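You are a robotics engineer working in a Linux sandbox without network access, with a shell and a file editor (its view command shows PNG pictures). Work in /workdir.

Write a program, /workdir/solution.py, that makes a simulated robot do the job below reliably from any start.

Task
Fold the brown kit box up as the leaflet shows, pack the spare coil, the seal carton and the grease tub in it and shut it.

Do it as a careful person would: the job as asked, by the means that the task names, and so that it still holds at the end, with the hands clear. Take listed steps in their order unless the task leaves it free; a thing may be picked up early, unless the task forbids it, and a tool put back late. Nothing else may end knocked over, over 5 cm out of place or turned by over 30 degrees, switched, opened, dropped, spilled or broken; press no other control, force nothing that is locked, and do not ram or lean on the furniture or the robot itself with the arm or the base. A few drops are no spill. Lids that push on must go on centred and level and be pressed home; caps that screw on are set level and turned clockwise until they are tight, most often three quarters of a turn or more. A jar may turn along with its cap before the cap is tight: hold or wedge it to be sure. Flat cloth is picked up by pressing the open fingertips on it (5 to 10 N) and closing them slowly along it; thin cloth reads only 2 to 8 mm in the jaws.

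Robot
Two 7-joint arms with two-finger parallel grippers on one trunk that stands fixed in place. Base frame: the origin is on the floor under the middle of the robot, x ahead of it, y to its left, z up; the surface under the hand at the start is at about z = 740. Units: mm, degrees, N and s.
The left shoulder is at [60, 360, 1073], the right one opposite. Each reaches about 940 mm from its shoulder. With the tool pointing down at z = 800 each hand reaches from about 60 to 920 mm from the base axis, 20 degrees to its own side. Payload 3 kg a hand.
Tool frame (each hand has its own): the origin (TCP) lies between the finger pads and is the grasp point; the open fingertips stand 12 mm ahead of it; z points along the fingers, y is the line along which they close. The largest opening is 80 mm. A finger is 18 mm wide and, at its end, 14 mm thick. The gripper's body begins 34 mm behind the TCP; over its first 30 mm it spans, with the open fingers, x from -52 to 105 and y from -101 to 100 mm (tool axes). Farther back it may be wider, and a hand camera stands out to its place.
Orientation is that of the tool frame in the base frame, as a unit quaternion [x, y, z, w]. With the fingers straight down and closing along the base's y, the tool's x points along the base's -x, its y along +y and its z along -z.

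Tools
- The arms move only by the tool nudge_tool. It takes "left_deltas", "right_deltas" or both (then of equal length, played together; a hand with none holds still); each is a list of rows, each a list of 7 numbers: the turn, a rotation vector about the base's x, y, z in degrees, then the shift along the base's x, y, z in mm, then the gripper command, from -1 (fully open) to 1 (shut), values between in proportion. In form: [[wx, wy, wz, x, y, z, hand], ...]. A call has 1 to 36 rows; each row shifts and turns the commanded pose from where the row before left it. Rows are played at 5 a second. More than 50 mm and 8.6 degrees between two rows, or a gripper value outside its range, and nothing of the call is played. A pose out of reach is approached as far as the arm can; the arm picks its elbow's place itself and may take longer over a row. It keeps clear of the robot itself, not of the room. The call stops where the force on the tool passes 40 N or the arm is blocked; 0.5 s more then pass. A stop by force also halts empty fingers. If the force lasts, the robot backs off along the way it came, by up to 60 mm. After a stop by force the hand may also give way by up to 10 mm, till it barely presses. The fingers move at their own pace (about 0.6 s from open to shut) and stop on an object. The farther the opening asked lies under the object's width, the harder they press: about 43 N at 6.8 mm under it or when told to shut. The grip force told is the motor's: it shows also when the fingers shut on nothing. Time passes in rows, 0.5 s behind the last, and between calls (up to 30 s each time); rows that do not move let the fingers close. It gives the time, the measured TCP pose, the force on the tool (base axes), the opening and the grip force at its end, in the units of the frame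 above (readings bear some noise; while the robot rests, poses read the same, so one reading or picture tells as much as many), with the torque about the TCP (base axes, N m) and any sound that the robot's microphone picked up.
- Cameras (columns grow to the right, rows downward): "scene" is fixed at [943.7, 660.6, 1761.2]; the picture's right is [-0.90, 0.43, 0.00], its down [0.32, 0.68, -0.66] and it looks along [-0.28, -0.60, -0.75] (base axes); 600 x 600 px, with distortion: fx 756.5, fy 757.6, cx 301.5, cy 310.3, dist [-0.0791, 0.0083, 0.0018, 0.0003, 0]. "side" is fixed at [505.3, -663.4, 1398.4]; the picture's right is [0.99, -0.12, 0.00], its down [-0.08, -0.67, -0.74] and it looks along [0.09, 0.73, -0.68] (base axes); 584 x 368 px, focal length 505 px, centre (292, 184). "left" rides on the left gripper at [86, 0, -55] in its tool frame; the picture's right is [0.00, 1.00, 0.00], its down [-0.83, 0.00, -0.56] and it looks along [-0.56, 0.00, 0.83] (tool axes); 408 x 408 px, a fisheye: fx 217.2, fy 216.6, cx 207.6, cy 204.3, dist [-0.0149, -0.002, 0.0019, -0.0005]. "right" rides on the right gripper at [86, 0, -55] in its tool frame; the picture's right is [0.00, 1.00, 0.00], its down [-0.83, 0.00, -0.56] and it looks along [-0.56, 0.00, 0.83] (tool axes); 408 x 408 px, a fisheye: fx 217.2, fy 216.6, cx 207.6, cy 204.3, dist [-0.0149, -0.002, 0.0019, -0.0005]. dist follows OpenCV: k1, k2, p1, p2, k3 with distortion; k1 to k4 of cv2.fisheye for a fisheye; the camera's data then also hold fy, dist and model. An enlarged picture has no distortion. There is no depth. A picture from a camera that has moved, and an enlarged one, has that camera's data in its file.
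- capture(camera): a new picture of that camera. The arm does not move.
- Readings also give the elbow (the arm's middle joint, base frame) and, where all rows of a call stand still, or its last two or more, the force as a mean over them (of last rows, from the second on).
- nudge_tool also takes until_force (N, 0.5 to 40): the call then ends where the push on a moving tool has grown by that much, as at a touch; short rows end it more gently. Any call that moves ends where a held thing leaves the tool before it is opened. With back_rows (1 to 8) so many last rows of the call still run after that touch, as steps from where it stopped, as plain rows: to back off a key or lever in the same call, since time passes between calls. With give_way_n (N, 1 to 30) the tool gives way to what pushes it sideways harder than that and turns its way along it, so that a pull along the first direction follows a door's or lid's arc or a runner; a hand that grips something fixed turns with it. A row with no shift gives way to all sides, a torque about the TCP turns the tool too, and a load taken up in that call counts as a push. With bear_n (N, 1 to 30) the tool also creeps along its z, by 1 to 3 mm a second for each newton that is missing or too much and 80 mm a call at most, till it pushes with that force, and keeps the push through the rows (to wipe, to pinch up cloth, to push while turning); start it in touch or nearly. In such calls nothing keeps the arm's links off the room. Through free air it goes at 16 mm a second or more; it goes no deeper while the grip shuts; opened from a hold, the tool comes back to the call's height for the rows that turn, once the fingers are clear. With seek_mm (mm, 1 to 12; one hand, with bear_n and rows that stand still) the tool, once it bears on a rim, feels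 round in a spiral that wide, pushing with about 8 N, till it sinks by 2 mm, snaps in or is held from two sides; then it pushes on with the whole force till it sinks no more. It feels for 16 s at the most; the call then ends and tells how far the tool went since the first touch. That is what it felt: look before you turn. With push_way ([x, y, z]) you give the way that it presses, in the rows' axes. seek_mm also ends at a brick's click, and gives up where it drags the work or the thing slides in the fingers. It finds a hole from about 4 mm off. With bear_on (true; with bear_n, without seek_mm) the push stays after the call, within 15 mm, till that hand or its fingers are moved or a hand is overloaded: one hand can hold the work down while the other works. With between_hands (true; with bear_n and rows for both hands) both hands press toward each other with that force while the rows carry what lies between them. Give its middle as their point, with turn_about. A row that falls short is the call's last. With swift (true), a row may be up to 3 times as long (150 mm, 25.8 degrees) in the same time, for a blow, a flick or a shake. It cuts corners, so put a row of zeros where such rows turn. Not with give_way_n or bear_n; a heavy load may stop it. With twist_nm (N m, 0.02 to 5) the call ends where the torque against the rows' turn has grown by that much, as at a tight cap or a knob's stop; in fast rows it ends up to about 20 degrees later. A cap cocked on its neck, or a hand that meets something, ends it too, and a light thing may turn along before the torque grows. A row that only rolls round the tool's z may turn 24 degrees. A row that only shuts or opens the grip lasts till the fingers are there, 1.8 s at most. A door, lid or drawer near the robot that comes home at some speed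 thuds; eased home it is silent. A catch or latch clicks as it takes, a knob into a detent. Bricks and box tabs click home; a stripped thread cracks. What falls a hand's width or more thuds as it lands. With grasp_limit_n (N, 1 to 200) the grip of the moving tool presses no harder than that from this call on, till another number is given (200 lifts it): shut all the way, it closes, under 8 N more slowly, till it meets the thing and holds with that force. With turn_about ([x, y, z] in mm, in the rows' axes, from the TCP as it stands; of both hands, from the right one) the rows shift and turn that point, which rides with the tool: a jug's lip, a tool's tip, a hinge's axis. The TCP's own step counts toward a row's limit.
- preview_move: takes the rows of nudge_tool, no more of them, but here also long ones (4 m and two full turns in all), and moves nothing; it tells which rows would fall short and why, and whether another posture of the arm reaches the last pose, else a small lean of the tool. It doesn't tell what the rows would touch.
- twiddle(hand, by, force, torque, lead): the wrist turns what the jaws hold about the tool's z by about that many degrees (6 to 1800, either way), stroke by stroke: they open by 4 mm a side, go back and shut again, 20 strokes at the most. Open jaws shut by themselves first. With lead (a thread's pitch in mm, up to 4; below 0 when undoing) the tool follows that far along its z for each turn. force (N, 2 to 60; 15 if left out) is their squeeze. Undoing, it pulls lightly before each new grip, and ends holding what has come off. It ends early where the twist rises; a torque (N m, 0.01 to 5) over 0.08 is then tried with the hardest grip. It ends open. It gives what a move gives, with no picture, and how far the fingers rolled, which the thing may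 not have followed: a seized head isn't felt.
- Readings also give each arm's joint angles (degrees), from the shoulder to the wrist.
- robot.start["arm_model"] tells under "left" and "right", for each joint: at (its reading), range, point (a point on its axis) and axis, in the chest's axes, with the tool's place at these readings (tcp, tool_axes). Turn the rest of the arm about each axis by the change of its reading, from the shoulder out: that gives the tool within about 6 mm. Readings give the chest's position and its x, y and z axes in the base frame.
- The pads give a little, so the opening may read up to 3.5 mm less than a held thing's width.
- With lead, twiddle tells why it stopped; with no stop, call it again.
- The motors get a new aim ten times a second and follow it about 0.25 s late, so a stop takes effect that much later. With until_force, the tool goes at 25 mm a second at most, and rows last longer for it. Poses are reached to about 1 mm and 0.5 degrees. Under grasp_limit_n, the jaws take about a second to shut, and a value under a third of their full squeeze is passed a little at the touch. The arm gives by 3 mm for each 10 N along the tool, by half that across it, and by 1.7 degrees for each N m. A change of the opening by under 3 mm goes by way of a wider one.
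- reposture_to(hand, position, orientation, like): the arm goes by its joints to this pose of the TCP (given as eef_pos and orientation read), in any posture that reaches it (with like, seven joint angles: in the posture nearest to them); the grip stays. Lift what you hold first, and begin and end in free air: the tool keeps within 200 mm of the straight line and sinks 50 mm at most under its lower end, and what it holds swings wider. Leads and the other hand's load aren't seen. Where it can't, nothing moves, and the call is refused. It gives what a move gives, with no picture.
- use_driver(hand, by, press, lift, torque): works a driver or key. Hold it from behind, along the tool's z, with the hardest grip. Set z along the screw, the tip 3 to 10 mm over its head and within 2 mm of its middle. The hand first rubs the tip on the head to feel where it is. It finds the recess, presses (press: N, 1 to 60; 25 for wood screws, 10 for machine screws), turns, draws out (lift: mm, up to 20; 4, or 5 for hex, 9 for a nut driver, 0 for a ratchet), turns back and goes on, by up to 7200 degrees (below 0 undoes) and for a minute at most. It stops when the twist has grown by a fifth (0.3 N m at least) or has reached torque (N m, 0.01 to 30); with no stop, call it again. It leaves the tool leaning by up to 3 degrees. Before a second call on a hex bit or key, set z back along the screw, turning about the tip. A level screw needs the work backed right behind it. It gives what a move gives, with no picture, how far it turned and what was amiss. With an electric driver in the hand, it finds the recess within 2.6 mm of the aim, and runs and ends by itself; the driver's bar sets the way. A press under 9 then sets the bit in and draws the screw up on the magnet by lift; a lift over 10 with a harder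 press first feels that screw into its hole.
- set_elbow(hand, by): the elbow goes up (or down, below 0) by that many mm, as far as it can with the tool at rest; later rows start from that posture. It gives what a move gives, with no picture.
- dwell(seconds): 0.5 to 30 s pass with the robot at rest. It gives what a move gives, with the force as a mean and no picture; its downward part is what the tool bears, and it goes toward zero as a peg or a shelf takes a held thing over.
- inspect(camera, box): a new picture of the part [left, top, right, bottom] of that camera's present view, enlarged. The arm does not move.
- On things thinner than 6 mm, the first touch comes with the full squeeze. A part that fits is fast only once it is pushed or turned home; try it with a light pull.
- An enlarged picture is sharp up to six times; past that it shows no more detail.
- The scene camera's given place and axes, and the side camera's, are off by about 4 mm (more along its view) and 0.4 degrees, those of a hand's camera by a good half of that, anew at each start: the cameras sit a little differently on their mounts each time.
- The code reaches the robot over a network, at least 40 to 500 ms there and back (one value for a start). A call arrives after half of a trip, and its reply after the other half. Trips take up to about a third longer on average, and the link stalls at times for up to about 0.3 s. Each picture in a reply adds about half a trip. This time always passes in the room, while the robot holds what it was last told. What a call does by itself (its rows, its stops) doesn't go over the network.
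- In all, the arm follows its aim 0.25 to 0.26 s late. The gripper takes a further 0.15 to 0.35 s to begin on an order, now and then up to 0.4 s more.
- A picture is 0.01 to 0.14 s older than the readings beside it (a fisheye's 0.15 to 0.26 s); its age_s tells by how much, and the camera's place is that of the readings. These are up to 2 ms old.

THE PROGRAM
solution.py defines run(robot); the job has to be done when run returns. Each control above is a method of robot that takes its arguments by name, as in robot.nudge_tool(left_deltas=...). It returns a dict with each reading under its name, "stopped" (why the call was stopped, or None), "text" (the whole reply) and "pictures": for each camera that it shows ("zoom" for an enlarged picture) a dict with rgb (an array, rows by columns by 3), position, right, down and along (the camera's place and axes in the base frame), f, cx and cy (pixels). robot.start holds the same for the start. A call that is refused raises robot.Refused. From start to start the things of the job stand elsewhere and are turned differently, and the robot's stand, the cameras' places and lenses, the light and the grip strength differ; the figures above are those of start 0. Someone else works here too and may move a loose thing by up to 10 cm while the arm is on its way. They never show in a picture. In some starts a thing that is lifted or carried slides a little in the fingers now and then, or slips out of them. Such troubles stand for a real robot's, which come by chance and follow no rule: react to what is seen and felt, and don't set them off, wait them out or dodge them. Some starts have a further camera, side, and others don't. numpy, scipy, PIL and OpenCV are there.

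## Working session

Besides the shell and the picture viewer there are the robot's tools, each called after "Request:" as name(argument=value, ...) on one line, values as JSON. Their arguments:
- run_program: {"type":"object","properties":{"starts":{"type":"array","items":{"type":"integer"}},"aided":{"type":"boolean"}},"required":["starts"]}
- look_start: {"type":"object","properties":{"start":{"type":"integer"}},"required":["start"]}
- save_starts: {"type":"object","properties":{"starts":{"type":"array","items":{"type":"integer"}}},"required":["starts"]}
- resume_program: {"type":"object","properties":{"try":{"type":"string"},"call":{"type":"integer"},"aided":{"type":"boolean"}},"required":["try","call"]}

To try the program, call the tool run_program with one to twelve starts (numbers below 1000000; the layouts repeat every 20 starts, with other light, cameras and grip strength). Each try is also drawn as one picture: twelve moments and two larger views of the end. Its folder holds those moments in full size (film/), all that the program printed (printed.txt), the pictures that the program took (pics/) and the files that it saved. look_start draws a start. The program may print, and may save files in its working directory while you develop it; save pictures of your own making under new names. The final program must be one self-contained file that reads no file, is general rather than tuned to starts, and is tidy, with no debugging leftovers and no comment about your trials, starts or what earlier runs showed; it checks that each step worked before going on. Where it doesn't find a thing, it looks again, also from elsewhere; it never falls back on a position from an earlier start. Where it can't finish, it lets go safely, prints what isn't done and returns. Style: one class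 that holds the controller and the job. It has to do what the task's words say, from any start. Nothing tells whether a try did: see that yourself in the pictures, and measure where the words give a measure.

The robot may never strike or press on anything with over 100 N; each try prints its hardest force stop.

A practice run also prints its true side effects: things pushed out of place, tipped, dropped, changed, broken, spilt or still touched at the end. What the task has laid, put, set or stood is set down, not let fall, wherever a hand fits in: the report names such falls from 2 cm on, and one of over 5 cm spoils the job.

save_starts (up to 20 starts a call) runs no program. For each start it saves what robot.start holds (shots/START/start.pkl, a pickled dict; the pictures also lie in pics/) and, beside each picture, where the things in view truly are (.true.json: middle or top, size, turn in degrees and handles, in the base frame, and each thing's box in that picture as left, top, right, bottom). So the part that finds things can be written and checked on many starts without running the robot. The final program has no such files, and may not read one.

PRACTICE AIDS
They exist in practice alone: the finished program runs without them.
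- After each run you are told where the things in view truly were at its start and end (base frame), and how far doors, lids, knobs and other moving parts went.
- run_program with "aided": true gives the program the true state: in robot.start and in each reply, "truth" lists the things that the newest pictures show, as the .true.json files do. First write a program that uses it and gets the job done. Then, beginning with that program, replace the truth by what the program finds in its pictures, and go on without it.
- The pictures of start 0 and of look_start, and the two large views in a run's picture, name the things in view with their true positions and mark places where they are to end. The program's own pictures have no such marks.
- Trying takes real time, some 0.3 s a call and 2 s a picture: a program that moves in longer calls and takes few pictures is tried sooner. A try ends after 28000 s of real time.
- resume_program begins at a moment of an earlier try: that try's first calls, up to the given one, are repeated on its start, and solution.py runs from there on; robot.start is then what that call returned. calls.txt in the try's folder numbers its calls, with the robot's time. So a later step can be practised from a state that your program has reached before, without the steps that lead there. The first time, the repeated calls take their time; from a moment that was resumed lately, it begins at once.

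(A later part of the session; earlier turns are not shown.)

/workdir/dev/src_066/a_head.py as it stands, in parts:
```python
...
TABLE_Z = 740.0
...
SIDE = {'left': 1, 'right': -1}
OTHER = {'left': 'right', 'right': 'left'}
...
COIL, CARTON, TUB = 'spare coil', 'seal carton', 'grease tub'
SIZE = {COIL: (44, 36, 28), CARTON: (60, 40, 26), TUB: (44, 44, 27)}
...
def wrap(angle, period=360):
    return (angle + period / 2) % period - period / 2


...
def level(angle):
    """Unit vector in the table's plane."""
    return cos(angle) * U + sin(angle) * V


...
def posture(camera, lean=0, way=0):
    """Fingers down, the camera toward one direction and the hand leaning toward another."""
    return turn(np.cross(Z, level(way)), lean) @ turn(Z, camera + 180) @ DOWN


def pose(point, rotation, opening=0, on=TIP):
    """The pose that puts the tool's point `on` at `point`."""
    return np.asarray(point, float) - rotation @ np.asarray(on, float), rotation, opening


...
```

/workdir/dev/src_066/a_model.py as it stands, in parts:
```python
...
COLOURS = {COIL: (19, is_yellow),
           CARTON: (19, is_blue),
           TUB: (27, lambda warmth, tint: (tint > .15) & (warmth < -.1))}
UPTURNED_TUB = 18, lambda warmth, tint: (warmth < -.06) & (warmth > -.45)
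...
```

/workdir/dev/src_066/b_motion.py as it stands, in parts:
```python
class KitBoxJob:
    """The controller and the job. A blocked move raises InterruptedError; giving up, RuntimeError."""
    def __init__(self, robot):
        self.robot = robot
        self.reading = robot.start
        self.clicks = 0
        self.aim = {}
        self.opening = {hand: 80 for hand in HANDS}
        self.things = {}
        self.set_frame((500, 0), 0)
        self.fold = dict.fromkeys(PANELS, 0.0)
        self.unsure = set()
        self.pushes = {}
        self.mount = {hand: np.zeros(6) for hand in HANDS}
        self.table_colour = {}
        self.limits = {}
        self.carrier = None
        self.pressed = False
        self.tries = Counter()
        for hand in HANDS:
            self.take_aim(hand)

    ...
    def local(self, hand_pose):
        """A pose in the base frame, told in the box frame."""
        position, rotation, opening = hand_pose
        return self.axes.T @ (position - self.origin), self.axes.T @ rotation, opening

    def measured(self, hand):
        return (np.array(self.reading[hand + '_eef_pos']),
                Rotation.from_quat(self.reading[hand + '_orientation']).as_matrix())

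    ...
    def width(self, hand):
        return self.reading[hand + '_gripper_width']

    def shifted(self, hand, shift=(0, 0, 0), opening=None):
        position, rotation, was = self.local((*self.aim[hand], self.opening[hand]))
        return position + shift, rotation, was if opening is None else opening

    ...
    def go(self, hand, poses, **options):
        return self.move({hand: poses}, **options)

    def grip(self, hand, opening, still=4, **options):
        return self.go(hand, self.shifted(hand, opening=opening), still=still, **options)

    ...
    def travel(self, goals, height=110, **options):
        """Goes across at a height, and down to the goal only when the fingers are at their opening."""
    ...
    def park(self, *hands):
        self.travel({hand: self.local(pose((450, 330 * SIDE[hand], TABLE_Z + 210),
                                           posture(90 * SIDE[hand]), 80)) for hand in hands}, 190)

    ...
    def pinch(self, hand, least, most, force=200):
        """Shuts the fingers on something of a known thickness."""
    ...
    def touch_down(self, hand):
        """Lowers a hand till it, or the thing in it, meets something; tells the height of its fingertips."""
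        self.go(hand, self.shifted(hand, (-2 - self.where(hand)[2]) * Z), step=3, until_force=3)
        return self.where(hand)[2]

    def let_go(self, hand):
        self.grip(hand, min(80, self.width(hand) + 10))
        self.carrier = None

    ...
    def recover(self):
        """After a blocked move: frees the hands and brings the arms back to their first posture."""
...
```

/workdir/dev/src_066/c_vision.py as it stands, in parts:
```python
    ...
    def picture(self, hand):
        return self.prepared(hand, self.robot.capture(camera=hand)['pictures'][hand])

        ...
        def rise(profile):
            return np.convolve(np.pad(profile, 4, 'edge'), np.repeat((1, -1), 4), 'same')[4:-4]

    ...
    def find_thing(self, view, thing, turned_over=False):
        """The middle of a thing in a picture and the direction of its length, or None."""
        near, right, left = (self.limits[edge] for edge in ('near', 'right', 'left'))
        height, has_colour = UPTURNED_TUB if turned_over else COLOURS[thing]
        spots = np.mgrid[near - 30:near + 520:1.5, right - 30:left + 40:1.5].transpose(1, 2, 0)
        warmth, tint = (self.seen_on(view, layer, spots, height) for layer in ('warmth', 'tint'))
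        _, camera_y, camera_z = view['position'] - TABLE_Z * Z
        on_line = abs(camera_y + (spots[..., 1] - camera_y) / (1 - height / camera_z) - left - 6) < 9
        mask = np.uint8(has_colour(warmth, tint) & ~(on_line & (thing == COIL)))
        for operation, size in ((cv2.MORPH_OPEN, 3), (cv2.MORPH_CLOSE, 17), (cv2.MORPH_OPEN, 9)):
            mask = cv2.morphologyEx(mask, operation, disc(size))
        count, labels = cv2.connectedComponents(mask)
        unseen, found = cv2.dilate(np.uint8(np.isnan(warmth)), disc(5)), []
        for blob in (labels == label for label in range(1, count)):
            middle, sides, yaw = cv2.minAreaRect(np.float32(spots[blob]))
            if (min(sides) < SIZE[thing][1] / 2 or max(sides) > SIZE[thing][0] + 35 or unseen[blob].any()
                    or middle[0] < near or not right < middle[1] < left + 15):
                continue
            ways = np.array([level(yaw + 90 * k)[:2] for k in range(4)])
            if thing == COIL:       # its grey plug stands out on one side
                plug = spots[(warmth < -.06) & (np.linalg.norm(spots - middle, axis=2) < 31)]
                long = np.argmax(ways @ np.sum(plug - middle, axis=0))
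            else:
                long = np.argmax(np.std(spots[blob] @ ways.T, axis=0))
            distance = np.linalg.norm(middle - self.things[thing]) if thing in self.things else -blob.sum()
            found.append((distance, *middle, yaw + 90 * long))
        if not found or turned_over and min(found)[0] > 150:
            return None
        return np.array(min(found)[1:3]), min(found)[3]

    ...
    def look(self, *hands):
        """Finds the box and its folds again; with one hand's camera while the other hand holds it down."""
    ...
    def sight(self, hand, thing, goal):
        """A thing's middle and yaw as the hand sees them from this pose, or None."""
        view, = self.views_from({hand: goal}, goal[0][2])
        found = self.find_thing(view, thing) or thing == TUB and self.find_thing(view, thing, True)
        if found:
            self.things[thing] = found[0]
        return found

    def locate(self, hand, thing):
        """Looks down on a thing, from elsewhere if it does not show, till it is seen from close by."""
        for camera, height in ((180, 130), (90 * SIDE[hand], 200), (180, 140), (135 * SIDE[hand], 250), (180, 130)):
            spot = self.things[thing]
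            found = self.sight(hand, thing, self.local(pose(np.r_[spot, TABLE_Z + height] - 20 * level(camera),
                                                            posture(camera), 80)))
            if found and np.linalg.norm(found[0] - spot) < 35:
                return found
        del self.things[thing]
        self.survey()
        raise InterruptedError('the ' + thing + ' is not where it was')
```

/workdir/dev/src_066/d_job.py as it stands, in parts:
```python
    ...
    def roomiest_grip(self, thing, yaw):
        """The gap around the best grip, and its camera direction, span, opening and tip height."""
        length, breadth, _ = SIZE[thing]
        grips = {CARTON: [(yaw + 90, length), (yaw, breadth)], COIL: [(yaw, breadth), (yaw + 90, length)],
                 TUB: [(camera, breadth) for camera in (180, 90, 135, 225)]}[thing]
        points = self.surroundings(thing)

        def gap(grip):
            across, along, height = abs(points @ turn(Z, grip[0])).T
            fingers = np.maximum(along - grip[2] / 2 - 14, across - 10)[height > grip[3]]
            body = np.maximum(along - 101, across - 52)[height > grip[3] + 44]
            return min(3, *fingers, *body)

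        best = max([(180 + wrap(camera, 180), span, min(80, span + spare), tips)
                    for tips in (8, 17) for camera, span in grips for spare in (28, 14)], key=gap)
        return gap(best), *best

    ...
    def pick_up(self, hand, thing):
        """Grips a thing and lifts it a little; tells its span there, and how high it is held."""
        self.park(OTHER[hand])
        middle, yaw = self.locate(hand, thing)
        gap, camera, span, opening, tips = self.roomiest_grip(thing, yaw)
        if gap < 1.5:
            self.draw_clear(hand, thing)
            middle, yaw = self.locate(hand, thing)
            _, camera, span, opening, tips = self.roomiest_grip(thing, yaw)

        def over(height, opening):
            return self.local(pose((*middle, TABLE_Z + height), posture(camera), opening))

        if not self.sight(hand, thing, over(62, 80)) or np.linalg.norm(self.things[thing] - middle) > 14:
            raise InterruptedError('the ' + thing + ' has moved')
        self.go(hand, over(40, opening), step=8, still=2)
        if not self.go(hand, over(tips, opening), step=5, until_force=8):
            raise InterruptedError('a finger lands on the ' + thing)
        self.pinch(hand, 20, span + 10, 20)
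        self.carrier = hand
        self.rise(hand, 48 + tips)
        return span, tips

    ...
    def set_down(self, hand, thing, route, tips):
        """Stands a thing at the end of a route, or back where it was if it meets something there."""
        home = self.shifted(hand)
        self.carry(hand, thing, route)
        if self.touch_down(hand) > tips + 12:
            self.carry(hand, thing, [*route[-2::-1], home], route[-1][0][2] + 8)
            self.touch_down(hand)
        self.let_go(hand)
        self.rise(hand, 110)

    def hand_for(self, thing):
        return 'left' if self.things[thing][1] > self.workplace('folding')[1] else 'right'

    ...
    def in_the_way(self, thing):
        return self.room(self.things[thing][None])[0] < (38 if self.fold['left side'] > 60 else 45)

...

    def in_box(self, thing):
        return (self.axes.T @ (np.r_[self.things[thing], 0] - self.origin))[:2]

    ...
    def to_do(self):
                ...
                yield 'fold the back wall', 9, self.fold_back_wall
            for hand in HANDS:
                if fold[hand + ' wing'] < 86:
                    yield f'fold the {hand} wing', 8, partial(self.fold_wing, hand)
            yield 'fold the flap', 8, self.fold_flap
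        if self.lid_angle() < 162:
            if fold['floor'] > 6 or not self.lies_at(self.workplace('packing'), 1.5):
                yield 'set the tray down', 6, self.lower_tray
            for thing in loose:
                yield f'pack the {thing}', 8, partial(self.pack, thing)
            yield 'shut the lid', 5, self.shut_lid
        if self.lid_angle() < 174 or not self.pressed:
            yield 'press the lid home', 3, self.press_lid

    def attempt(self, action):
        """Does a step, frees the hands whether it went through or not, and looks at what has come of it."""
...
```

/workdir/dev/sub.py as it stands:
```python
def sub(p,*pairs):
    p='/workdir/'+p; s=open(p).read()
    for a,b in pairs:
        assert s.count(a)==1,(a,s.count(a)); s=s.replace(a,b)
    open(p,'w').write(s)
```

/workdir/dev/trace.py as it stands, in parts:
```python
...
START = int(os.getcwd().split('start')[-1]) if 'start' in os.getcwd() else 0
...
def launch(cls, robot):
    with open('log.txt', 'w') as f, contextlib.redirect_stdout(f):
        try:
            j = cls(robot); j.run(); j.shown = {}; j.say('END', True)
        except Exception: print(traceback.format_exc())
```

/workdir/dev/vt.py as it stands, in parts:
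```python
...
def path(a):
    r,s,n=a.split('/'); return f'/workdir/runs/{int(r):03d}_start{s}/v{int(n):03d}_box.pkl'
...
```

```bash
cd /workdir && sed -n 72,103p src/a_model.py && python3 - <<'E'
import sys
sys.path.insert(0,'dev')
from sub import sub
sub('src/a_head.py',
("""        self.things = {}
""","""        self.things = {}
        self.upsets = Counter()     # how often the handling of a thing has been broken off
        self.fallen = {}            # the height of each thing that stands on its side or end
"""))
sub('src/c_vision.py',
("""        height, has_colour = UPTURNED_TUB if turned_over else COLOURS[thing]
""","""        height, has_colour = UPTURNED_TUB if turned_over else COLOURS[thing]
        if thing in self.fallen:
            height = .7 * self.fallen[thing]
"""),
("""            if thing == COIL:       # its grey plug stands out on one side
""","""            if thing == COIL and thing not in self.fallen:      # its grey plug stands out on one side
"""),
("""        for camera, height in ((180, 130), (90 * SIDE[hand], 200), (180, 140), (135 * SIDE[hand], 250), (180, 130)):
            spot = self.things[thing]
            found = self.sight(hand, thing, self.local(pose(np.r_[spot, TABLE_Z + height] - 20 * level(camera),
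""","""        back = 86 if thing in self.fallen else 20       # from right above, the sides of a tall thing do not show
        for camera, height in ((180, 130), (90 * SIDE[hand], 200), (180, 140), (135 * SIDE[hand], 250), (180, 130)):
            spot = self.things[thing]
            found = self.sight(hand, thing, self.local(pose(np.r_[spot, TABLE_Z + height] - back * level(camera),
"""))
sub('src/d_job.py',
("""                 TUB: [(camera, breadth) for camera in (180, 90, 135, 225)]}[thing]
""","""                 TUB: [(camera, breadth) for camera in (180, 90, 135, 225)]}[CARTON if thing in self.fallen else thing]
        heights = [self.fallen[thing] - 25] if thing in self.fallen else (8, 17)
"""),
("for tips in (8, 17) for camera","for tips in heights for camera"),
("""        self.go(hand, over(40, opening), step=8, still=2)
""","""        self.upsets[thing] += 1
        self.go(hand, over(40, opening), step=8, still=2)
"""),
("""        self.let_go(hand)
        self.rise(hand, 110)

    def hand_for""","""        self.let_go(hand)
        self.rise(hand, 110)
        self.upsets[thing] -= 1

    def hand_for"""),
("""    def in_box(self, thing):
""","""    def lay_flat(self, thing):
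        \"\"\"Feels how tall a thing stands that was upset. One on its side or end is tipped back beside the box.\"\"\"
        hand = self.hand_for(thing)
        self.park(OTHER[hand])
        middle, _ = self.locate(hand, thing)
        self.travel({hand: self.local(pose((*middle, TABLE_Z + 75), posture(180)))}, 75)
        height = self.touch_down(hand)
        self.rise(hand, 110)
        if height < 34:
            self.upsets[thing] = 0
            return
        others = np.array([self.in_box(other) for other in SIZE.keys() - {thing}])
        spots = np.array([(u, 165 * SIDE[hand]) for u in range(-70, 61, 10)])
        spot = max(spots, key=lambda spot: np.linalg.norm(others - 1.3 * spot * (1 / 1.3, 1), axis=1).min())
        self.fallen[thing] = height
        try:
            _, tips = self.pick_up(hand, thing)
        finally:
            self.fallen.clear()
        camera = -90 * SIDE[hand]
        self.set_down(hand, thing, [pose((*spot, 52 + tips), posture(camera, lean, -camera)) for lean in (0, 45)], tips)

    def in_box(self, thing):
"""),
("""            for thing in loose:
                yield f'pack the {thing}'""","""            for thing in +self.upsets:
                if self.tries[name := f'lay the {thing} flat'] < 8:
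                    yield name, 8, partial(self.lay_flat, thing)
            for thing in loose:
                yield f'pack the {thing}'"""))
E
cat > dev/e6.py <<'E'
class T6(Trace):
    def tr(s, thing):
        t = s.T.get(thing); return t and (np.round(t['centre']), round(t['yaw']), round(t['tilt']))
    def fold_side(s, hand):
        # A: lengthwise high grips of the coil
        if START % 3 == 0:
            for tips in (17, 17, 8):
                h = s.hand_for(COIL); s.park(OTHER[h]); m, yaw = s.locate(h, COIL)
                over = lambda z, o: s.local(pose((*m, TABLE_Z + z), posture(180 + wrap(yaw + 90, 180)), o))
                s.travel({h: over(40, 72)}, 62); s.go(h, over(tips, 72), step=5, until_force=8)
                s.grip(h, 0, 5, grasp_limit_n=20); w = [s.width(h)]; s.grip(h, 0, 10); w.append(s.width(h)); s.rise(h, 25 + tips); w.append(s.width(h)); s.picture(h)
                print('LENGTHWISE', tips, w, s.tr(COIL)); s.touch_down(h); s.let_go(h); s.rise(h, 110); s.picture(h); print('  after', s.tr(COIL))
        for k, thing in enumerate(SIZE):
            try:
                h = s.hand_for(thing); s.park(OTHER[h]); m, yaw = s.locate(h, thing)
                kind = (START + k) % 2
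                cam = 180 + wrap(yaw + 90 * kind, 180)
                over = lambda z, o: s.local(pose((*m, TABLE_Z + z), posture(cam), o))
                s.travel({h: over(40, 80)}, 62); s.go(h, over(8, 80), step=5, until_force=8); s.pinch(h, 20, 75, 30); s.carrier = h; s.rise(h, 90)
                v = 172 * SIDE[h]; others = np.array([s.in_box(o) for o in SIZE if o != thing])
                u = max(range(-70, 150, 10), key=lambda u: np.linalg.norm(others - (u, v * 1.2), axis=1).min())
                s.travel({h: pose((u, v, 90), posture(-90 * SIDE[h]))}, 90)
                s.go(h, [pose((u, v, 90), posture(-90 * SIDE[h], a, 90 * SIDE[h])) for a in range(10, 81, 10)])
                s.go(h, s.shifted(h, -52 * Z), step=3, until_force=3)
                s.let_go(h); s.rise(h, 130); s.things[thing] = s.measured(h)[0][:2]
                s.go(h, [pose((u, v, 130), posture(-90 * SIDE[h], a, 90 * SIDE[h]), 80) for a in range(70, -1, -10)])
                s.look(); print('TIPPED', thing, kind, s.tr(thing), s.things[thing])
            except InterruptedError as e:
                print('setup failed', thing, e); s.recover(); continue
            s.upsets[thing] += 1
            for n in range(5):
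                if not s.upsets[thing]: break
                def act():
                    try: s.lay_flat(thing)
                    except InterruptedError as e: print('!! LAY', e); raise
                KitBoxJob.attempt(s, act); print('LAID', thing, n, s.tr(thing), s.upsets[thing])
            if s.in_the_way(thing): KitBoxJob.attempt(s, partial(s.move_aside, thing))
        raise RuntimeError('enough')
def run(robot): launch(T6, robot)
E
dev/build.sh dev/e6.py
```

```text
    return cv2.remap(image, pixels.astype(np.float32), None, cv2.INTER_LINEAR, borderValue=np.nan)


def disc(size):
    return cv2.getStructuringElement(cv2.MORPH_ELLIPSE, (size, size))


def is_yellow(warmth, tint):
    return (warmth > .55) & (tint > .27 * warmth)


def is_blue(warmth, tint):
    """Deep blue, or pale blue beside it, as where a lamp glares."""
    deep = np.uint8((warmth < -.5) & (tint < .12))
    return (warmth < -.3) & (cv2.dilate(cv2.erode(deep, disc(3)), disc(35)) > 0)


# How each thing looks: the mean height of its coloured faces, and a test of their warmth and tint.
COLOURS = {COIL: (19, is_yellow),
           CARTON: (19, is_blue),
           TUB: (27, lambda warmth, tint: (tint > .15) & (warmth < -.1))}
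UPTURNED_TUB = 18, lambda warmth, tint: (warmth < -.06) & (warmth > -.45)


def silhouette(size, pixels):
    """The mask that the panels fill, given the pixels of their rim points."""
    mask = np.zeros(size, np.uint8)
    for part in PARTS.values():
        cv2.fillPoly(mask, [np.int32(16 * pixels[part])], 1, shift=4)
    return mask

Traceback (most recent call last):
  File "<stdin>", line 4, in <module>
  File "/workdir/dev/sub.py", line 4, in sub
    assert s.count(a)==1,(a,s.count(a)); s=s.replace(a,b)
           ^^^^^^^^^^^^^
AssertionError: ('        self.things = {}\n', 0)
```

Request:
run_program(starts=[500,501,502,503,504,507], aided=true)

```text
start 500: the program ran to its end; ended at 170 s after 88 calls; force stops 0; side effects: none; picture: runs/067_start500/film.png
truly, at the start (base frame, mm): brown kit box middle [551.0, -33.0, 741.0], turned -101.0 degrees; spare coil middle [527.0, 181.0, 754.0], turned 120.0 degrees; brown kit box inside top [553.0, -34.0, 743.0], turned -101.0 degrees; seal carton middle [693.0, 196.0, 753.0], turned 73.0 degrees; grease tub middle [635.0, -268.0, 754.0], turned 151.0 degrees; brown kit box left front ear middle [481.0, 86.0, 741.0], turned to -0.0 degrees (shut 90.0, open 0.0); brown kit box left side middle [572.0, 68.0, 741.0], turned to 0.0 degrees (shut 90.0, open 0.0); brown kit box wall top middle [438.0, -10.0, 741.0], turned to -0.0 degrees (shut 90.0, open 0.0); brown kit box front wall middle [462.0, -15.0, 741.0], turned to -0.0 degrees (shut 90.0, open 0.0); brown kit box inner wall middle [414.0, -5.0, 741.0], turned to 0.0 degrees (shut 90.0, open 0.0); brown kit box right back ear middle [619.0, -152.0, 741.0], turned to 0.0 degrees (shut 90.0, open 0.0); brown kit box right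 side middle [530.0, -134.0, 741.0], turned to 0.0 degrees (shut 90.0, open 0.0); locating ring middle [538.0, 402.0, 745.0], turned 90.0 degrees; brown kit box left back ear middle [660.0, 50.0, 741.0], turned to 0.0 degrees (shut 90.0, open 0.0); sprue bush middle [628.0, 407.0, 761.0], turned -90.0 degrees; brown kit box right lid wing middle [708.0, -160.0, 741.0], turned to 0.0 degrees (shut 90.0, open 0.0)
truly, at the end (base frame, mm): brown kit box middle [497.0, -1.0, 742.0], turned -91.0 degrees; spare coil middle [430.0, 183.0, 762.0], turned -7.0 degrees; brown kit box inside top [499.0, -1.0, 743.0], turned -91.0 degrees; seal carton middle [693.0, 196.0, 753.0], turned 73.0 degrees; grease tub middle [635.0, -268.0, 754.0], turned 151.0 degrees; brown kit box left side middle [499.0, 103.0, 742.0], turned to -0.0 degrees (shut 90.0, open 0.0); brown kit box right side middle [496.0, -104.0, 742.0], turned to -0.0 degrees (shut 90.0, open 0.0); brown kit box right back ear middle [586.0, -105.0, 742.0], turned to 0.2 degrees (shut 90.0, open 0.0); brown kit box left back ear middle [589.0, 101.0, 742.0], turned to 0.1 degrees (shut 90.0, open 0.0); brown kit box left front ear middle [406.0, 104.0, 742.0], turned to 0.1 degrees (shut 90.0, open 0.0); brown kit box right front ear middle [403.0, -102.0, 742.0], turned to 0.1 degrees (shut 90.0, open 0.0); brown kit box right lid wing middle [675.0, -96.0, 742.0], turned to 0.0 degrees (shut 90.0, open 0.0); brown kit box left lid wing middle [677.0, 90.0, 742.0], turned to 0.0 degrees (shut 90.0, open 0.0); brown kit box back wall middle [588.0, -2.0, 742.0], turned to -0.0 degrees (shut 90.0, open 0.0); brown kit box front wall middle [406.0, 1.0, 742.0], turned to 0.0 degrees (shut 90.0, open 0.0); brown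 kit box lid middle [673.0, -3.0, 741.0], turned to 0.0 degrees (shut 90.0, open 0.0)
truly, parts that move: brown kit box left front ear turns from 90 (shut) to 0 (open) degrees: -0 at the start, -0 to 0.1 on the way, 0.1 at the end; brown kit box left side turns from 90 (shut) to 0 (open) degrees: 0 at the start, 0 to 0 on the way, -0 at the end; brown kit box wall top turns from 90 (shut) to 0 (open) degrees: -0 at the start, -0 to -0 on the way, -0 at the end; brown kit box front wall turns from 90 (shut) to 0 (open) degrees: -0 at the start, -0 to -0 on the way, 0 at the end; brown kit box inner wall turns from 90 (shut) to 0 (open) degrees: 0 at the start, 0 to 0 on the way, -0 at the end; brown kit box right back ear turns from 90 (shut) to 0 (open) degrees: 0 at the start, 0 to 0.2 on the way, 0.2 at the end; brown kit box right side turns from 90 (shut) to 0 (open) degrees: 0 at the start, 0 to 0 on the way, -0 at the end; brown kit box left back ear turns from 90 (shut) to 0 (open) degrees: 0 at the start, 0 to 0.1 on the way, 0.1 at the end

start 501: the program ran to its end; ended at 286 s after 140 calls; force stops 0; side effects: kit coil was dropped, not set down; spare coil was let fall 10 cm into its place; picture: runs/067_start501/film.png
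truly, at the start (base frame, mm): brown kit box middle [390.0, -89.0, 741.0], turned -114.0 degrees; spare coil middle [427.0, 166.0, 754.0], turned -111.0 degrees; brown kit box inside top [391.0, -90.0, 743.0], turned -114.0 degrees; seal carton middle [531.0, 97.0, 753.0], turned -155.0 degrees; grease tub middle [425.0, -312.0, 754.0], turned 148.0 degrees; sprue bush middle [528.0, 257.0, 761.0], turned -90.0 degrees; lifting eye middle [588.0, 257.0, 773.0], turned -90.0 degrees; locating ring middle [438.0, 252.0, 745.0], turned 90.0 degrees; brown kit box lid flap middle [624.0, -195.0, 741.0], turned to 0.0 degrees (shut 90.0, open 0.0); brown kit box right lid wing middle [514.0, -248.0, 741.0], turned to 0.0 degrees (shut 90.0, open 0.0); guide pillar middle [528.0, 317.0, 761.0], turned -90.0 degrees; return spring middle [588.0, 317.0, 769.0], turned -90.0 degrees; brown kit box lid middle [550.0, -162.0, 741.0], turned to -0.0 degrees (shut 90.0, open 0.0); pin holder middle [558.0, 317.0, 754.0], turned -90.0 degrees; brown kit box left side middle [432.0, 5.0, 741.0], turned to 0.0 degrees (shut 90.0, open 0.0); core insert middle [438.0, 315.0, 751.0], turned -90.0 degrees
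truly, at the end (base frame, mm): brown kit box middle [427.0, -66.0, 742.0], turned -93.0 degrees; spare coil middle [476.0, 101.0, 754.0], turned -94.0 degrees; brown kit box inside top [429.0, -66.0, 743.0], turned -93.0 degrees; seal carton middle [486.0, 186.0, 753.0], turned 3.0 degrees; grease tub middle [347.0, -256.0, 753.0], turned -13.0 degrees; brown kit box left side middle [433.0, 37.0, 742.0], turned to -0.0 degrees (shut 90.0, open 0.0); brown kit box right back ear middle [511.0, -174.0, 742.0], turned to 0.2 degrees (shut 90.0, open 0.0); brown kit box right side middle [421.0, -169.0, 742.0], turned to 0.0 degrees (shut 90.0, open 0.0); brown kit box left back ear middle [523.0, 32.0, 742.0], turned to 0.2 degrees (shut 90.0, open 0.0); sprue bush middle [528.0, 257.0, 761.0], turned -90.0 degrees; brown kit box left front ear middle [341.0, 42.0, 742.0], turned to 0.1 degrees (shut 90.0, open 0.0); locating ring middle [438.0, 252.0, 745.0], turned 90.0 degrees; brown kit box right lid wing middle [601.0, -169.0, 742.0], turned to 0.0 degrees (shut 90.0, open 0.0); brown kit box right front ear middle [329.0, -163.0, 742.0], turned to 0.1 degrees (shut 90.0, open 0.0); lifting eye middle [588.0, 257.0, 773.0], turned -90.0 degrees; brown kit box left lid wing middle [611.0, 17.0, 742.0], turned to 0.0 degrees (shut 90.0, open 0.0)
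truly, parts that move: brown kit box lid flap turns from 90 (shut) to 0 (open) degrees: 0 at the start, 0 to 0 on the way, 0 at the end; brown kit box right lid wing turns from 90 (shut) to 0 (open) degrees: 0 at the start, 0 to 0 on the way, 0 at the end; brown kit box lid turns from 90 (shut) to 0 (open) degrees: -0 at the start, -0 to -0 on the way, 0 at the end; brown kit box left side turns from 90 (shut) to 0 (open) degrees: 0 at the start, 0 to 0 on the way, -0 at the end; brown kit box right back ear turns from 90 (shut) to 0 (open) degrees: 0 at the start, 0 to 0.2 on the way, 0.2 at the end; brown kit box back wall turns from 90 (shut) to 0 (open) degrees: -0 at the start, -0 to -0 on the way, -0 at the end; brown kit box right side turns from 90 (shut) to 0 (open) degrees: 0 at the start, 0 to 0 on the way, 0 at the end; brown kit box left back ear turns from 90 (shut) to 0 (open) degrees: 0 at the start, 0 to 0.2 on the way, 0.2 at the end

start 502: the program ran to its end; ended at 240 s after 112 calls; force stops 0; side effects: kit seals was dropped, not set down; kit coil was dropped, not set down; spare coil was let fall 11 cm into its place; seal carton was let fall 17 cm into its place; picture: runs/067_start502/film.png
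truly, at the start (base frame, mm): brown kit box middle [473.0, -91.0, 741.0], turned -87.0 degrees; spare coil middle [474.0, 64.0, 754.0], turned 155.0 degrees; brown kit box inside top [475.0, -91.0, 743.0], turned -87.0 degrees; seal carton middle [621.0, 98.0, 753.0], turned 0.0 degrees; grease tub middle [370.0, -325.0, 754.0], turned 88.0 degrees; lifting eye middle [588.0, 307.0, 773.0], turned -90.0 degrees; brown kit box right back ear middle [568.0, -189.0, 741.0], turned to 0.0 degrees (shut 90.0, open 0.0); sprue bush middle [528.0, 307.0, 761.0], turned -90.0 degrees; brown kit box right side middle [478.0, -194.0, 741.0], turned to 0.0 degrees (shut 90.0, open 0.0); brown kit box right lid wing middle [656.0, -175.0, 741.0], turned to 0.0 degrees (shut 90.0, open 0.0); return spring middle [588.0, 367.0, 769.0], turned -90.0 degrees; brown kit box left lid wing middle [647.0, 11.0, 741.0], turned to 0.0 degrees (shut 90.0, open 0.0); guide pillar middle [528.0, 367.0, 761.0], turned -90.0 degrees; pin holder middle [558.0, 367.0, 754.0], turned -90.0 degrees; return spring middle [588.0, 427.0, 769.0], turned -90.0 degrees; brown kit box left back ear middle [558.0, 16.0, 741.0], turned to 0.0 degrees (shut 90.0, open 0.0)
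truly, at the end (base frame, mm): brown kit box middle [436.0, -11.0, 742.0], turned -89.0 degrees; spare coil middle [584.0, 124.0, 754.0], turned 100.0 degrees; brown kit box inside top [438.0, -11.0, 743.0], turned -89.0 degrees; seal carton middle [373.0, 175.0, 753.0], turned -14.0 degrees; grease tub middle [373.0, -210.0, 753.0], turned 81.0 degrees; brown kit box right side middle [438.0, -115.0, 742.0], turned to -0.0 degrees (shut 90.0, open 0.0); brown kit box left side middle [434.0, 92.0, 742.0], turned to -0.1 degrees (shut 90.0, open 0.0); brown kit box right back ear middle [529.0, -112.0, 742.0], turned to 0.2 degrees (shut 90.0, open 0.0); brown kit box left back ear middle [524.0, 93.0, 742.0], turned to -0.0 degrees (shut 90.0, open 0.0); sprue bush middle [528.0, 307.0, 761.0], turned -90.0 degrees; locating ring middle [438.0, 302.0, 745.0], turned 90.0 degrees; lifting eye middle [588.0, 307.0, 773.0], turned -90.0 degrees; brown kit box right front ear middle [346.0, -116.0, 742.0], turned to 0.1 degrees (shut 90.0, open 0.0); brown kit box left front ear middle [341.0, 90.0, 742.0], turned to 0.1 degrees (shut 90.0, open 0.0); brown kit box left lid wing middle [613.0, 85.0, 742.0], turned to 0.0 degrees (shut 90.0, open 0.0); brown kit box right lid wing middle [617.0, -101.0, 742.0], turned to 0.0 degrees (shut 90.0, open 0.0)
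truly, parts that move: brown kit box right back ear turns from 90 (shut) to 0 (open) degrees: 0 at the start, 0 to 0.2 on the way, 0.2 at the end; brown kit box right side turns from 90 (shut) to 0 (open) degrees: 0 at the start, 0 to 0 on the way, -0 at the end; brown kit box right lid wing turns from 90 (shut) to 0 (open) degrees: 0 at the start, 0 to 0 on the way, 0 at the end; brown kit box left lid wing turns from 90 (shut) to 0 (open) degrees: 0 at the start, 0 to 0 on the way, 0 at the end; brown kit box left back ear turns from 90 (shut) to 0 (open) degrees: 0 at the start, 0 to 0.2 on the way, -0 at the end; brown kit box right front ear turns from 90 (shut) to 0 (open) degrees: -0 at the start, -0 to 0.1 on the way, 0.1 at the end; brown kit box back wall turns from 90 (shut) to 0 (open) degrees: -0 at the start, -0 to -0 on the way, -0 at the end; brown kit box front wall turns from 90 (shut) to 0 (open) degrees: -0 at the start, -0 to -0 on the way, 0 at the end

start 503: the program ran to its end; ended at 313 s after 151 calls; force stops 2, the hardest at 40 N; side effects: mould eye tipped; mould eye was pushed out of place; picture: runs/067_start503/film.png
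truly, at the start (base frame, mm): brown kit box middle [412.0, -26.0, 741.0], turned -23.0 degrees; spare coil middle [663.0, 336.0, 754.0], turned 160.0 degrees; brown kit box inside top [413.0, -24.0, 743.0], turned -23.0 degrees; seal carton middle [359.0, 291.0, 753.0], turned 37.0 degrees; grease tub middle [562.0, -177.0, 754.0], turned 168.0 degrees; brown kit box lid flap middle [511.0, 212.0, 741.0], turned to 0.0 degrees (shut 90.0, open 0.0); sprue bush middle [528.0, 407.0, 761.0], turned -90.0 degrees; lifting eye middle [588.0, 407.0, 773.0], turned -90.0 degrees; brown kit box lid middle [480.0, 137.0, 741.0], turned to 0.0 degrees (shut 90.0, open 0.0); brown kit box left lid wing middle [395.0, 175.0, 741.0], turned to 0.0 degrees (shut 90.0, open 0.0); locating ring middle [438.0, 402.0, 745.0], turned 90.0 degrees; brown kit box right lid wing middle [567.0, 103.0, 741.0], turned to 0.0 degrees (shut 90.0, open 0.0); guide pillar middle [528.0, 467.0, 761.0], turned -90.0 degrees; return spring middle [588.0, 467.0, 769.0], turned -90.0 degrees; brown kit box back wall middle [447.0, 58.0, 741.0], turned to -0.0 degrees (shut 90.0, open 0.0); pin holder middle [558.0, 467.0, 754.0], turned -90.0 degrees
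truly, at the end (base frame, mm): brown kit box middle [432.0, -2.0, 741.0], turned -89.0 degrees; spare coil middle [585.0, 189.0, 758.0], turned 38.0 degrees; brown kit box inside top [434.0, -2.0, 743.0], turned -89.0 degrees; seal carton middle [355.0, 181.0, 770.0], turned -71.0 degrees; grease tub middle [563.0, -215.0, 754.0], turned 79.0 degrees; brown kit box right side middle [433.0, -105.0, 741.0], turned to -0.0 degrees (shut 90.0, open 0.0); brown kit box left side middle [431.0, 101.0, 741.0], turned to -0.0 degrees (shut 90.0, open 0.0); brown kit box right back ear middle [523.0, -104.0, 742.0], turned to 0.1 degrees (shut 90.0, open 0.0); brown kit box left back ear middle [521.0, 102.0, 742.0], turned to 0.1 degrees (shut 90.0, open 0.0); brown kit box right front ear middle [340.0, -106.0, 742.0], turned to 0.1 degrees (shut 90.0, open 0.0); brown kit box left front ear middle [338.0, 100.0, 742.0], turned to 0.1 degrees (shut 90.0, open 0.0); brown kit box right lid wing middle [612.0, -93.0, 742.0], turned to 0.0 degrees (shut 90.0, open 0.0); brown kit box left lid wing middle [610.0, 93.0, 742.0], turned to 0.1 degrees (shut 90.0, open 0.0); brown kit box back wall middle [523.0, -1.0, 741.0], turned to -0.0 degrees (shut 90.0, open 0.0); brown kit box front wall middle [341.0, -3.0, 742.0], turned to 0.0 degrees (shut 90.0, open 0.0); brown kit box lid middle [608.0, 0.0, 742.0], turned to 0.0 degrees (shut 90.0, open 0.0)
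truly, parts that move: brown kit box lid flap turns from 90 (shut) to 0 (open) degrees: 0 at the start, 0 to 0 on the way, -0 at the end; brown kit box lid turns from 90 (shut) to 0 (open) degrees: 0 at the start, 0 to 0 on the way, 0 at the end; brown kit box left lid wing turns from 90 (shut) to 0 (open) degrees: 0 at the start, 0 to 0.1 on the way, 0.1 at the end; brown kit box right lid wing turns from 90 (shut) to 0 (open) degrees: 0 at the start, 0 to 0 on the way, 0 at the end; brown kit box back wall turns from 90 (shut) to 0 (open) degrees: -0 at the start, -0 to -0 on the way, -0 at the end; brown kit box right front ear turns from 90 (shut) to 0 (open) degrees: -0 at the start, -0 to 0.1 on the way, 0.1 at the end; brown kit box inner wall turns from 90 (shut) to 0 (open) degrees: 0 at the start, 0 to 0 on the way, 0 at the end; brown kit box wall top turns from 90 (shut) to 0 (open) degrees: -0 at the start, -0 to 0.2 on the way, 0.2 at the end

start 504: the program ran to its end; ended at 260 s after 147 calls; force stops 0; side effects: none; picture: runs/067_start504/film.png
truly, at the start (base frame, mm): brown kit box middle [573.0, 26.0, 741.0], turned -104.0 degrees; spare coil middle [573.0, 183.0, 754.0], turned 147.0 degrees; brown kit box inside top [575.0, 26.0, 743.0], turned -104.0 degrees; seal carton middle [719.0, 180.0, 753.0], turned -41.0 degrees; grease tub middle [629.0, -245.0, 754.0], turned 106.0 degrees; lifting eye middle [688.0, 357.0, 773.0], turned -90.0 degrees; sprue bush middle [628.0, 357.0, 761.0], turned -90.0 degrees; return spring middle [688.0, 417.0, 769.0], turned -90.0 degrees; guide pillar middle [628.0, 417.0, 761.0], turned -90.0 degrees; brown kit box left side middle [598.0, 127.0, 741.0], turned to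 0.0 degrees (shut 90.0, open 0.0); locating ring middle [538.0, 352.0, 745.0], turned 90.0 degrees; pin holder middle [658.0, 417.0, 754.0], turned -90.0 degrees; brown kit box left back ear middle [685.0, 105.0, 741.0], turned to 0.0 degrees (shut 90.0, open 0.0); brown kit box left front ear middle [508.0, 149.0, 741.0], turned to -0.0 degrees (shut 90.0, open 0.0); core insert middle [538.0, 415.0, 751.0], turned -90.0 degrees; return spring middle [688.0, 477.0, 769.0], turned -90.0 degrees
truly, at the end (base frame, mm): brown kit box middle [493.0, -2.0, 742.0], turned -90.0 degrees; spare coil middle [423.0, 181.0, 762.0], turned 0.0 degrees; brown kit box inside top [495.0, -2.0, 743.0], turned -90.0 degrees; seal carton middle [694.0, 214.0, 753.0], turned 0.0 degrees; grease tub middle [629.0, -245.0, 754.0], turned 106.0 degrees; brown kit box right side middle [493.0, -105.0, 742.0], turned to -0.0 degrees (shut 90.0, open 0.0); brown kit box left side middle [493.0, 102.0, 742.0], turned to 0.0 degrees (shut 90.0, open 0.0); brown kit box right back ear middle [583.0, -104.0, 742.0], turned to 0.2 degrees (shut 90.0, open 0.0); brown kit box left back ear middle [583.0, 102.0, 742.0], turned to 0.3 degrees (shut 90.0, open 0.0); brown kit box right front ear middle [400.0, -105.0, 742.0], turned to 0.1 degrees (shut 90.0, open 0.0); brown kit box left front ear middle [400.0, 101.0, 742.0], turned to 0.1 degrees (shut 90.0, open 0.0); brown kit box right lid wing middle [672.0, -94.0, 742.0], turned to 0.0 degrees (shut 90.0, open 0.0); brown kit box left lid wing middle [672.0, 92.0, 742.0], turned to 0.0 degrees (shut 90.0, open 0.0); locating ring middle [538.0, 352.0, 745.0], turned 90.0 degrees; brown kit box back wall middle [584.0, -1.0, 742.0],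 turned to -0.0 degrees (shut 90.0, open 0.0); sprue bush middle [628.0, 357.0, 761.0], turned -90.0 degrees
truly, parts that move: brown kit box left side turns from 90 (shut) to 0 (open) degrees: 0 at the start, 0 to 0 on the way, 0 at the end; brown kit box left back ear turns from 90 (shut) to 0 (open) degrees: 0 at the start, 0 to 0.3 on the way, 0.3 at the end; brown kit box left front ear turns from 90 (shut) to 0 (open) degrees: -0 at the start, -0 to 0.1 on the way, 0.1 at the end; brown kit box inner wall turns from 90 (shut) to 0 (open) degrees: 0 at the start, 0 to 0 on the way, -0 at the end; brown kit box wall top turns from 90 (shut) to 0 (open) degrees: -0 at the start, -0 to -0 on the way, -0 at the end; brown kit box right side turns from 90 (shut) to 0 (open) degrees: 0 at the start, 0 to 0 on the way, -0 at the end; brown kit box front wall turns from 90 (shut) to 0 (open) degrees: -0 at the start, -0 to -0 on the way, 0 at the end; brown kit box right front ear turns from 90 (shut) to 0 (open) degrees: -0 at the start, -0 to 0.1 on the way, 0.1 at the end

start 507: the program ran to its end; ended at 232 s after 126 calls; force stops 0; side effects: none; picture: runs/067_start507/film.png
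truly, at the start (base frame, mm): brown kit box middle [469.0, 36.0, 741.0], turned -83.0 degrees; spare coil middle [591.0, 187.0, 754.0], turned -26.0 degrees; brown kit box inside top [471.0, 36.0, 743.0], turned -83.0 degrees; seal carton middle [377.0, 203.0, 753.0], turned -110.0 degrees; grease tub middle [458.0, -159.0, 754.0], turned 169.0 degrees; sprue bush middle [528.0, 307.0, 761.0], turned -90.0 degrees; locating ring middle [438.0, 302.0, 745.0], turned 90.0 degrees; core insert middle [438.0, 365.0, 751.0], turned -90.0 degrees; guide pillar middle [528.0, 367.0, 761.0], turned -90.0 degrees; lifting eye middle [588.0, 307.0, 773.0], turned -90.0 degrees; spacer block middle [343.0, 357.0, 757.0], turned -90.0 degrees; return spring middle [588.0, 367.0, 769.0], turned -90.0 degrees; core insert middle [438.0, 427.0, 751.0], turned -90.0 degrees; pin holder middle [558.0, 367.0, 754.0], turned -90.0 degrees; guide pillar middle [528.0, 427.0, 761.0], turned -90.0 degrees; brown kit box left side middle [456.0, 138.0, 741.0], turned to 0.0 degrees (shut 90.0, open 0.0)
truly, at the end (base frame, mm): brown kit box middle [437.0, -9.0, 742.0], turned -89.0 degrees; spare coil middle [570.0, 208.0, 758.0], turned 178.0 degrees; brown kit box inside top [439.0, -9.0, 743.0], turned -89.0 degrees; seal carton middle [377.0, 203.0, 753.0], turned -110.0 degrees; grease tub middle [458.0, -225.0, 754.0], turned 79.0 degrees; brown kit box right side middle [439.0, -113.0, 742.0], turned to -0.0 degrees (shut 90.0, open 0.0); brown kit box left side middle [436.0, 94.0, 742.0], turned to -0.0 degrees (shut 90.0, open 0.0); brown kit box left back ear middle [526.0, 95.0, 742.0], turned to 0.1 degrees (shut 90.0, open 0.0); brown kit box right back ear middle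 [529.0, -111.0, 742.0], turned to 0.1 degrees (shut 90.0, open 0.0); sprue bush middle [528.0, 307.0, 761.0], turned -90.0 degrees; locating ring middle [438.0, 302.0, 745.0], turned 90.0 degrees; lifting eye middle [588.0, 307.0, 773.0], turned -91.0 degrees; brown kit box right front ear middle [346.0, -113.0, 742.0], turned to 0.1 degrees (shut 90.0, open 0.0); brown kit box left front ear middle [343.0, 92.0, 742.0], turned to 0.1 degrees (shut 90.0, open 0.0); brown kit box left lid wing middle [615.0, 86.0, 742.0], turned to 0.0 degrees (shut 90.0, open 0.0); brown kit box right lid wing middle [617.0, -100.0, 742.0], turned to 0.0 degrees (shut 90.0, open 0.0)
truly, parts that move: brown kit box left side turns from 90 (shut) to 0 (open) degrees: 0 at the start, 0 to 0 on the way, -0 at the end; brown kit box left back ear turns from 90 (shut) to 0 (open) degrees: 0 at the start, 0 to 0.1 on the way, 0.1 at the end; brown kit box right side turns from 90 (shut) to 0 (open) degrees: 0 at the start, 0 to 0 on the way, -0 at the end; brown kit box left front ear turns from 90 (shut) to 0 (open) degrees: -0 at the start, -0 to 0.1 on the way, 0.1 at the end; brown kit box right front ear turns from 90 (shut) to 0 (open) degrees: -0 at the start, -0 to 0.1 on the way, 0.1 at the end; brown kit box left lid wing turns from 90 (shut) to 0 (open) degrees: 0 at the start, 0 to 0 on the way, 0 at the end; brown kit box lid turns from 90 (shut) to 0 (open) degrees: -0 at the start, -0 to -0 on the way, -0 at the end; brown kit box back wall turns from 90 (shut) to 0 (open) degrees: -0 at the start, -0 to -0 on the way, 0 at the end
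```

```bash
cd /workdir && for d in runs/067_*; do echo "== $d"; grep -A1 "LENGTHWISE" $d/log.txt | grep "LENGTH\|after" | sed 's/array//g'; grep "TIPPED\|setup\|Error\|!m\|!!" $d/log.txt | sed 's/array//g' | cut -c1-200; done
```

```text
== runs/067_start500
TIPPED spare coil 0 (([430., 183., 762.]), -7, 90) [425.2 179.5]
AttributeError: 'T6' object has no attribute 'upsets'
== runs/067_start501
LENGTHWISE 17 [43.9, 43.9, 43.9] (([422., 167., 771.]), -108, 0)
LENGTHWISE 17 [43.7, 43.7, 43.7] (([418., 168., 772.]), -109, 0)
LENGTHWISE 8 [43.9, 43.9, 43.9] (([414., 170., 772.]), -109, 0)
201 !m fold_side:1496 stopped in row 18 (left hand): the arm was blocked (hand on something outside); the commanded pose is now the measured one[-63. 168.  56.]sw-19,4 | | d-0,-0,0 
setup failed spare coil stopped in row 18 (left hand): the arm was blocked (hand on something outside); the commanded pose is now the measured one
203 !m touch_down:406 stopped in row 7 (left hand): the arm was blocked (hand on something outside); the commanded pose is now the measured one[-61. 167.  45.]sw-20,4 | | d-0,-0,0 
204 !m touch_down:406 stopped in row 3 (left hand): the arm was blocked (hand on something outside); the commanded pose is now the measured one[-57. 163.  45.]sw-20,4 | | d-0,-0,0 
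206 !m touch_down:406 stopped in row 3 (left hand): the arm was blocked (hand on something outside); the commanded pose is now the measured one[-55. 163.  45.]sw-20,4 | | d-0,-0,0 
206 !m touch_down:406 stopped in row 2 (left hand): the arm was blocked (hand on something outside); the commanded pose is now the measured one[-54. 163.  46.]sw-20,4 | | d-0,-0,0 
setup failed seal carton the fingers do not hold what they should
TIPPED grease tub 1 (([ 347., -256.,  753.]), -13, 180) [ 346.7 -246. ]
AttributeError: 'T6' object has no attribute 'upsets'
== runs/067_start502
157 !m fold_side:1496 stopped in row 18 (left hand): the arm was blocked (hand on something outside); the commanded pose is now the measured one[-72. 171.  46.]sw37,3 | | d0,-1,-1 
setup failed spare coil stopped in row 18 (left hand): the arm was blocked (hand on something outside); the commanded pose is now the measured one
158 !m touch_down:406 stopped in row 2 (left hand): the arm was blocked (hand on something outside); the commanded pose is now the measured one[-72. 171.  45.]sw37,3 | | d0,-1,-1 
158 !m touch_down:406 stopped in row 2 (left hand): the arm was blocked (hand on something outside); the commanded pose is now the measured one[-72. 171.  45.]sw37,3 | | d0,-1,-1 
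159 !m touch_down:406 stopped in row 2 (left hand): the arm was blocked (hand on something outside); the commanded pose is now the measured one[-72. 171.  45.]sw37,3 | | d0,-1,-1 
160 !m touch_down:406 stopped in row 2 (left hand): the arm was blocked (hand on something outside); the commanded pose is now the measured one[-72. 170.  45.]sw37,3 | | d0,-1,-1 
190 !m fold_side:1494 out of reachw 25 (row 25: joint 1, 7 at its end (1 is at the shoulder); short by 9.0 mm and 7.0 degrees)[-59. 174.  89.]sw1,3 | | d0,-1,-1 
setup failed seal carton out of reach
191 !m touch_down:406 out of reachw 3 (row 3: joint 1, 7 at its end (1 is at the shoulder); short by 6.0 mm and 0.0 degrees)[-60. 174.  86.]sw1,3 | | d0,-1,-1 
192 !m touch_down:406 out of reachw 2 (row 2: joint 1, 7 at its end (1 is at the shoulder); short by 4.0 mm and 0.0 degrees)[-60. 175.  84.]sw1,3 | | d0,-1,-1 
193 !m touch_down:406 out of reachw 3 (row 3: joint 1, 7 at its end (1 is at the shoulder); short by 6.0 mm and 0.0 degrees)[-61. 175.  82.]sw2,3 | | d0,-1,-1 
194 !m touch_down:406 out of reachw 2 (row 2: joint 1, 7 at its end (1 is at the shoulder); short by 4.0 mm and 0.0 degrees)[-60. 176.  80.]sw2,3 | | d0,-1,-1 
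TIPPED grease tub 0 (([ 373., -210.,  753.]), 81, 180) [ 371.8 -197.1]
AttributeError: 'T6' object has no attribute 'upsets'
== runs/067_start503
65 !m drag_blank:763 stopped in row 5 (right hand): F at 40 N (the readings are from after the stop); the commanded pose is now the measured one[75. 67.  5.] [-54. -73.   5.]sw6,-3 | | d11,-6,-0 
250 !m fold_side:1496 stopped in row 18 (left hand): the arm was blocked (hand on something outside); the commanded pose is now the measured one[146. 172.  49.]sw11,-1 | | d1,0,0 
setup failed spare coil stopped in row 18 (left hand): the arm was blocked (hand on something outside); the commanded pose is now the measured one
251 !m touch_down:406 stopped in row 5 (left hand): the arm was blocked (hand on something outside); the commanded pose is now the measured one[152. 172.  48.]sw11,-1 | | d1,0,0 
253 !m touch_down:406 stopped in row 5 (left hand): the arm was blocked (hand on something outside); the commanded pose is now the measured one[158. 172.  47.]sw11,-1 | | d1,0,0 
255 !m touch_down:406 stopped in row 5 (left hand): F at 40 N (the readings are from after the stop); the commanded pose is now the measured one[158. 172.  40.]sw11,-1 | | d1,0,0 L-0,-0,3
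!! touch 40.0 44.3
TIPPED seal carton 0 (([355., 181., 770.]), -71, 90) [345.2 167.8]
AttributeError: 'T6' object has no attribute 'upsets'
== runs/067_start504
LENGTHWISE 17 [43.8, 43.8, 43.8] (([574., 227., 771.]), -180, 0)
LENGTHWISE 17 [43.8, 43.8, 43.8] (([573., 232., 771.]), -180, 0)
LENGTHWISE 8 [44.2, 44.2, 44.2] (([573., 237., 771.]), -180, 0)
TIPPED spare coil 0 (([423., 181., 762.]), 0, 90) [418.5 175.8]
AttributeError: 'T6' object has no attribute 'upsets'
== runs/067_start507
LENGTHWISE 17 [43.5, 43.5, 43.5] (([488., 217., 772.]), -1, 0)
LENGTHWISE 17 [43.7, 43.7, 43.7] (([488., 212., 771.]), -1, 0)
LENGTHWISE 8 [43.5, 43.5, 43.5] (([488., 209., 772.]), 0, 0)
TIPPED spare coil 1 (([570., 208., 758.]), 178, 90) [579.4 204.6]
AttributeError: 'T6' object has no attribute 'upsets'
```

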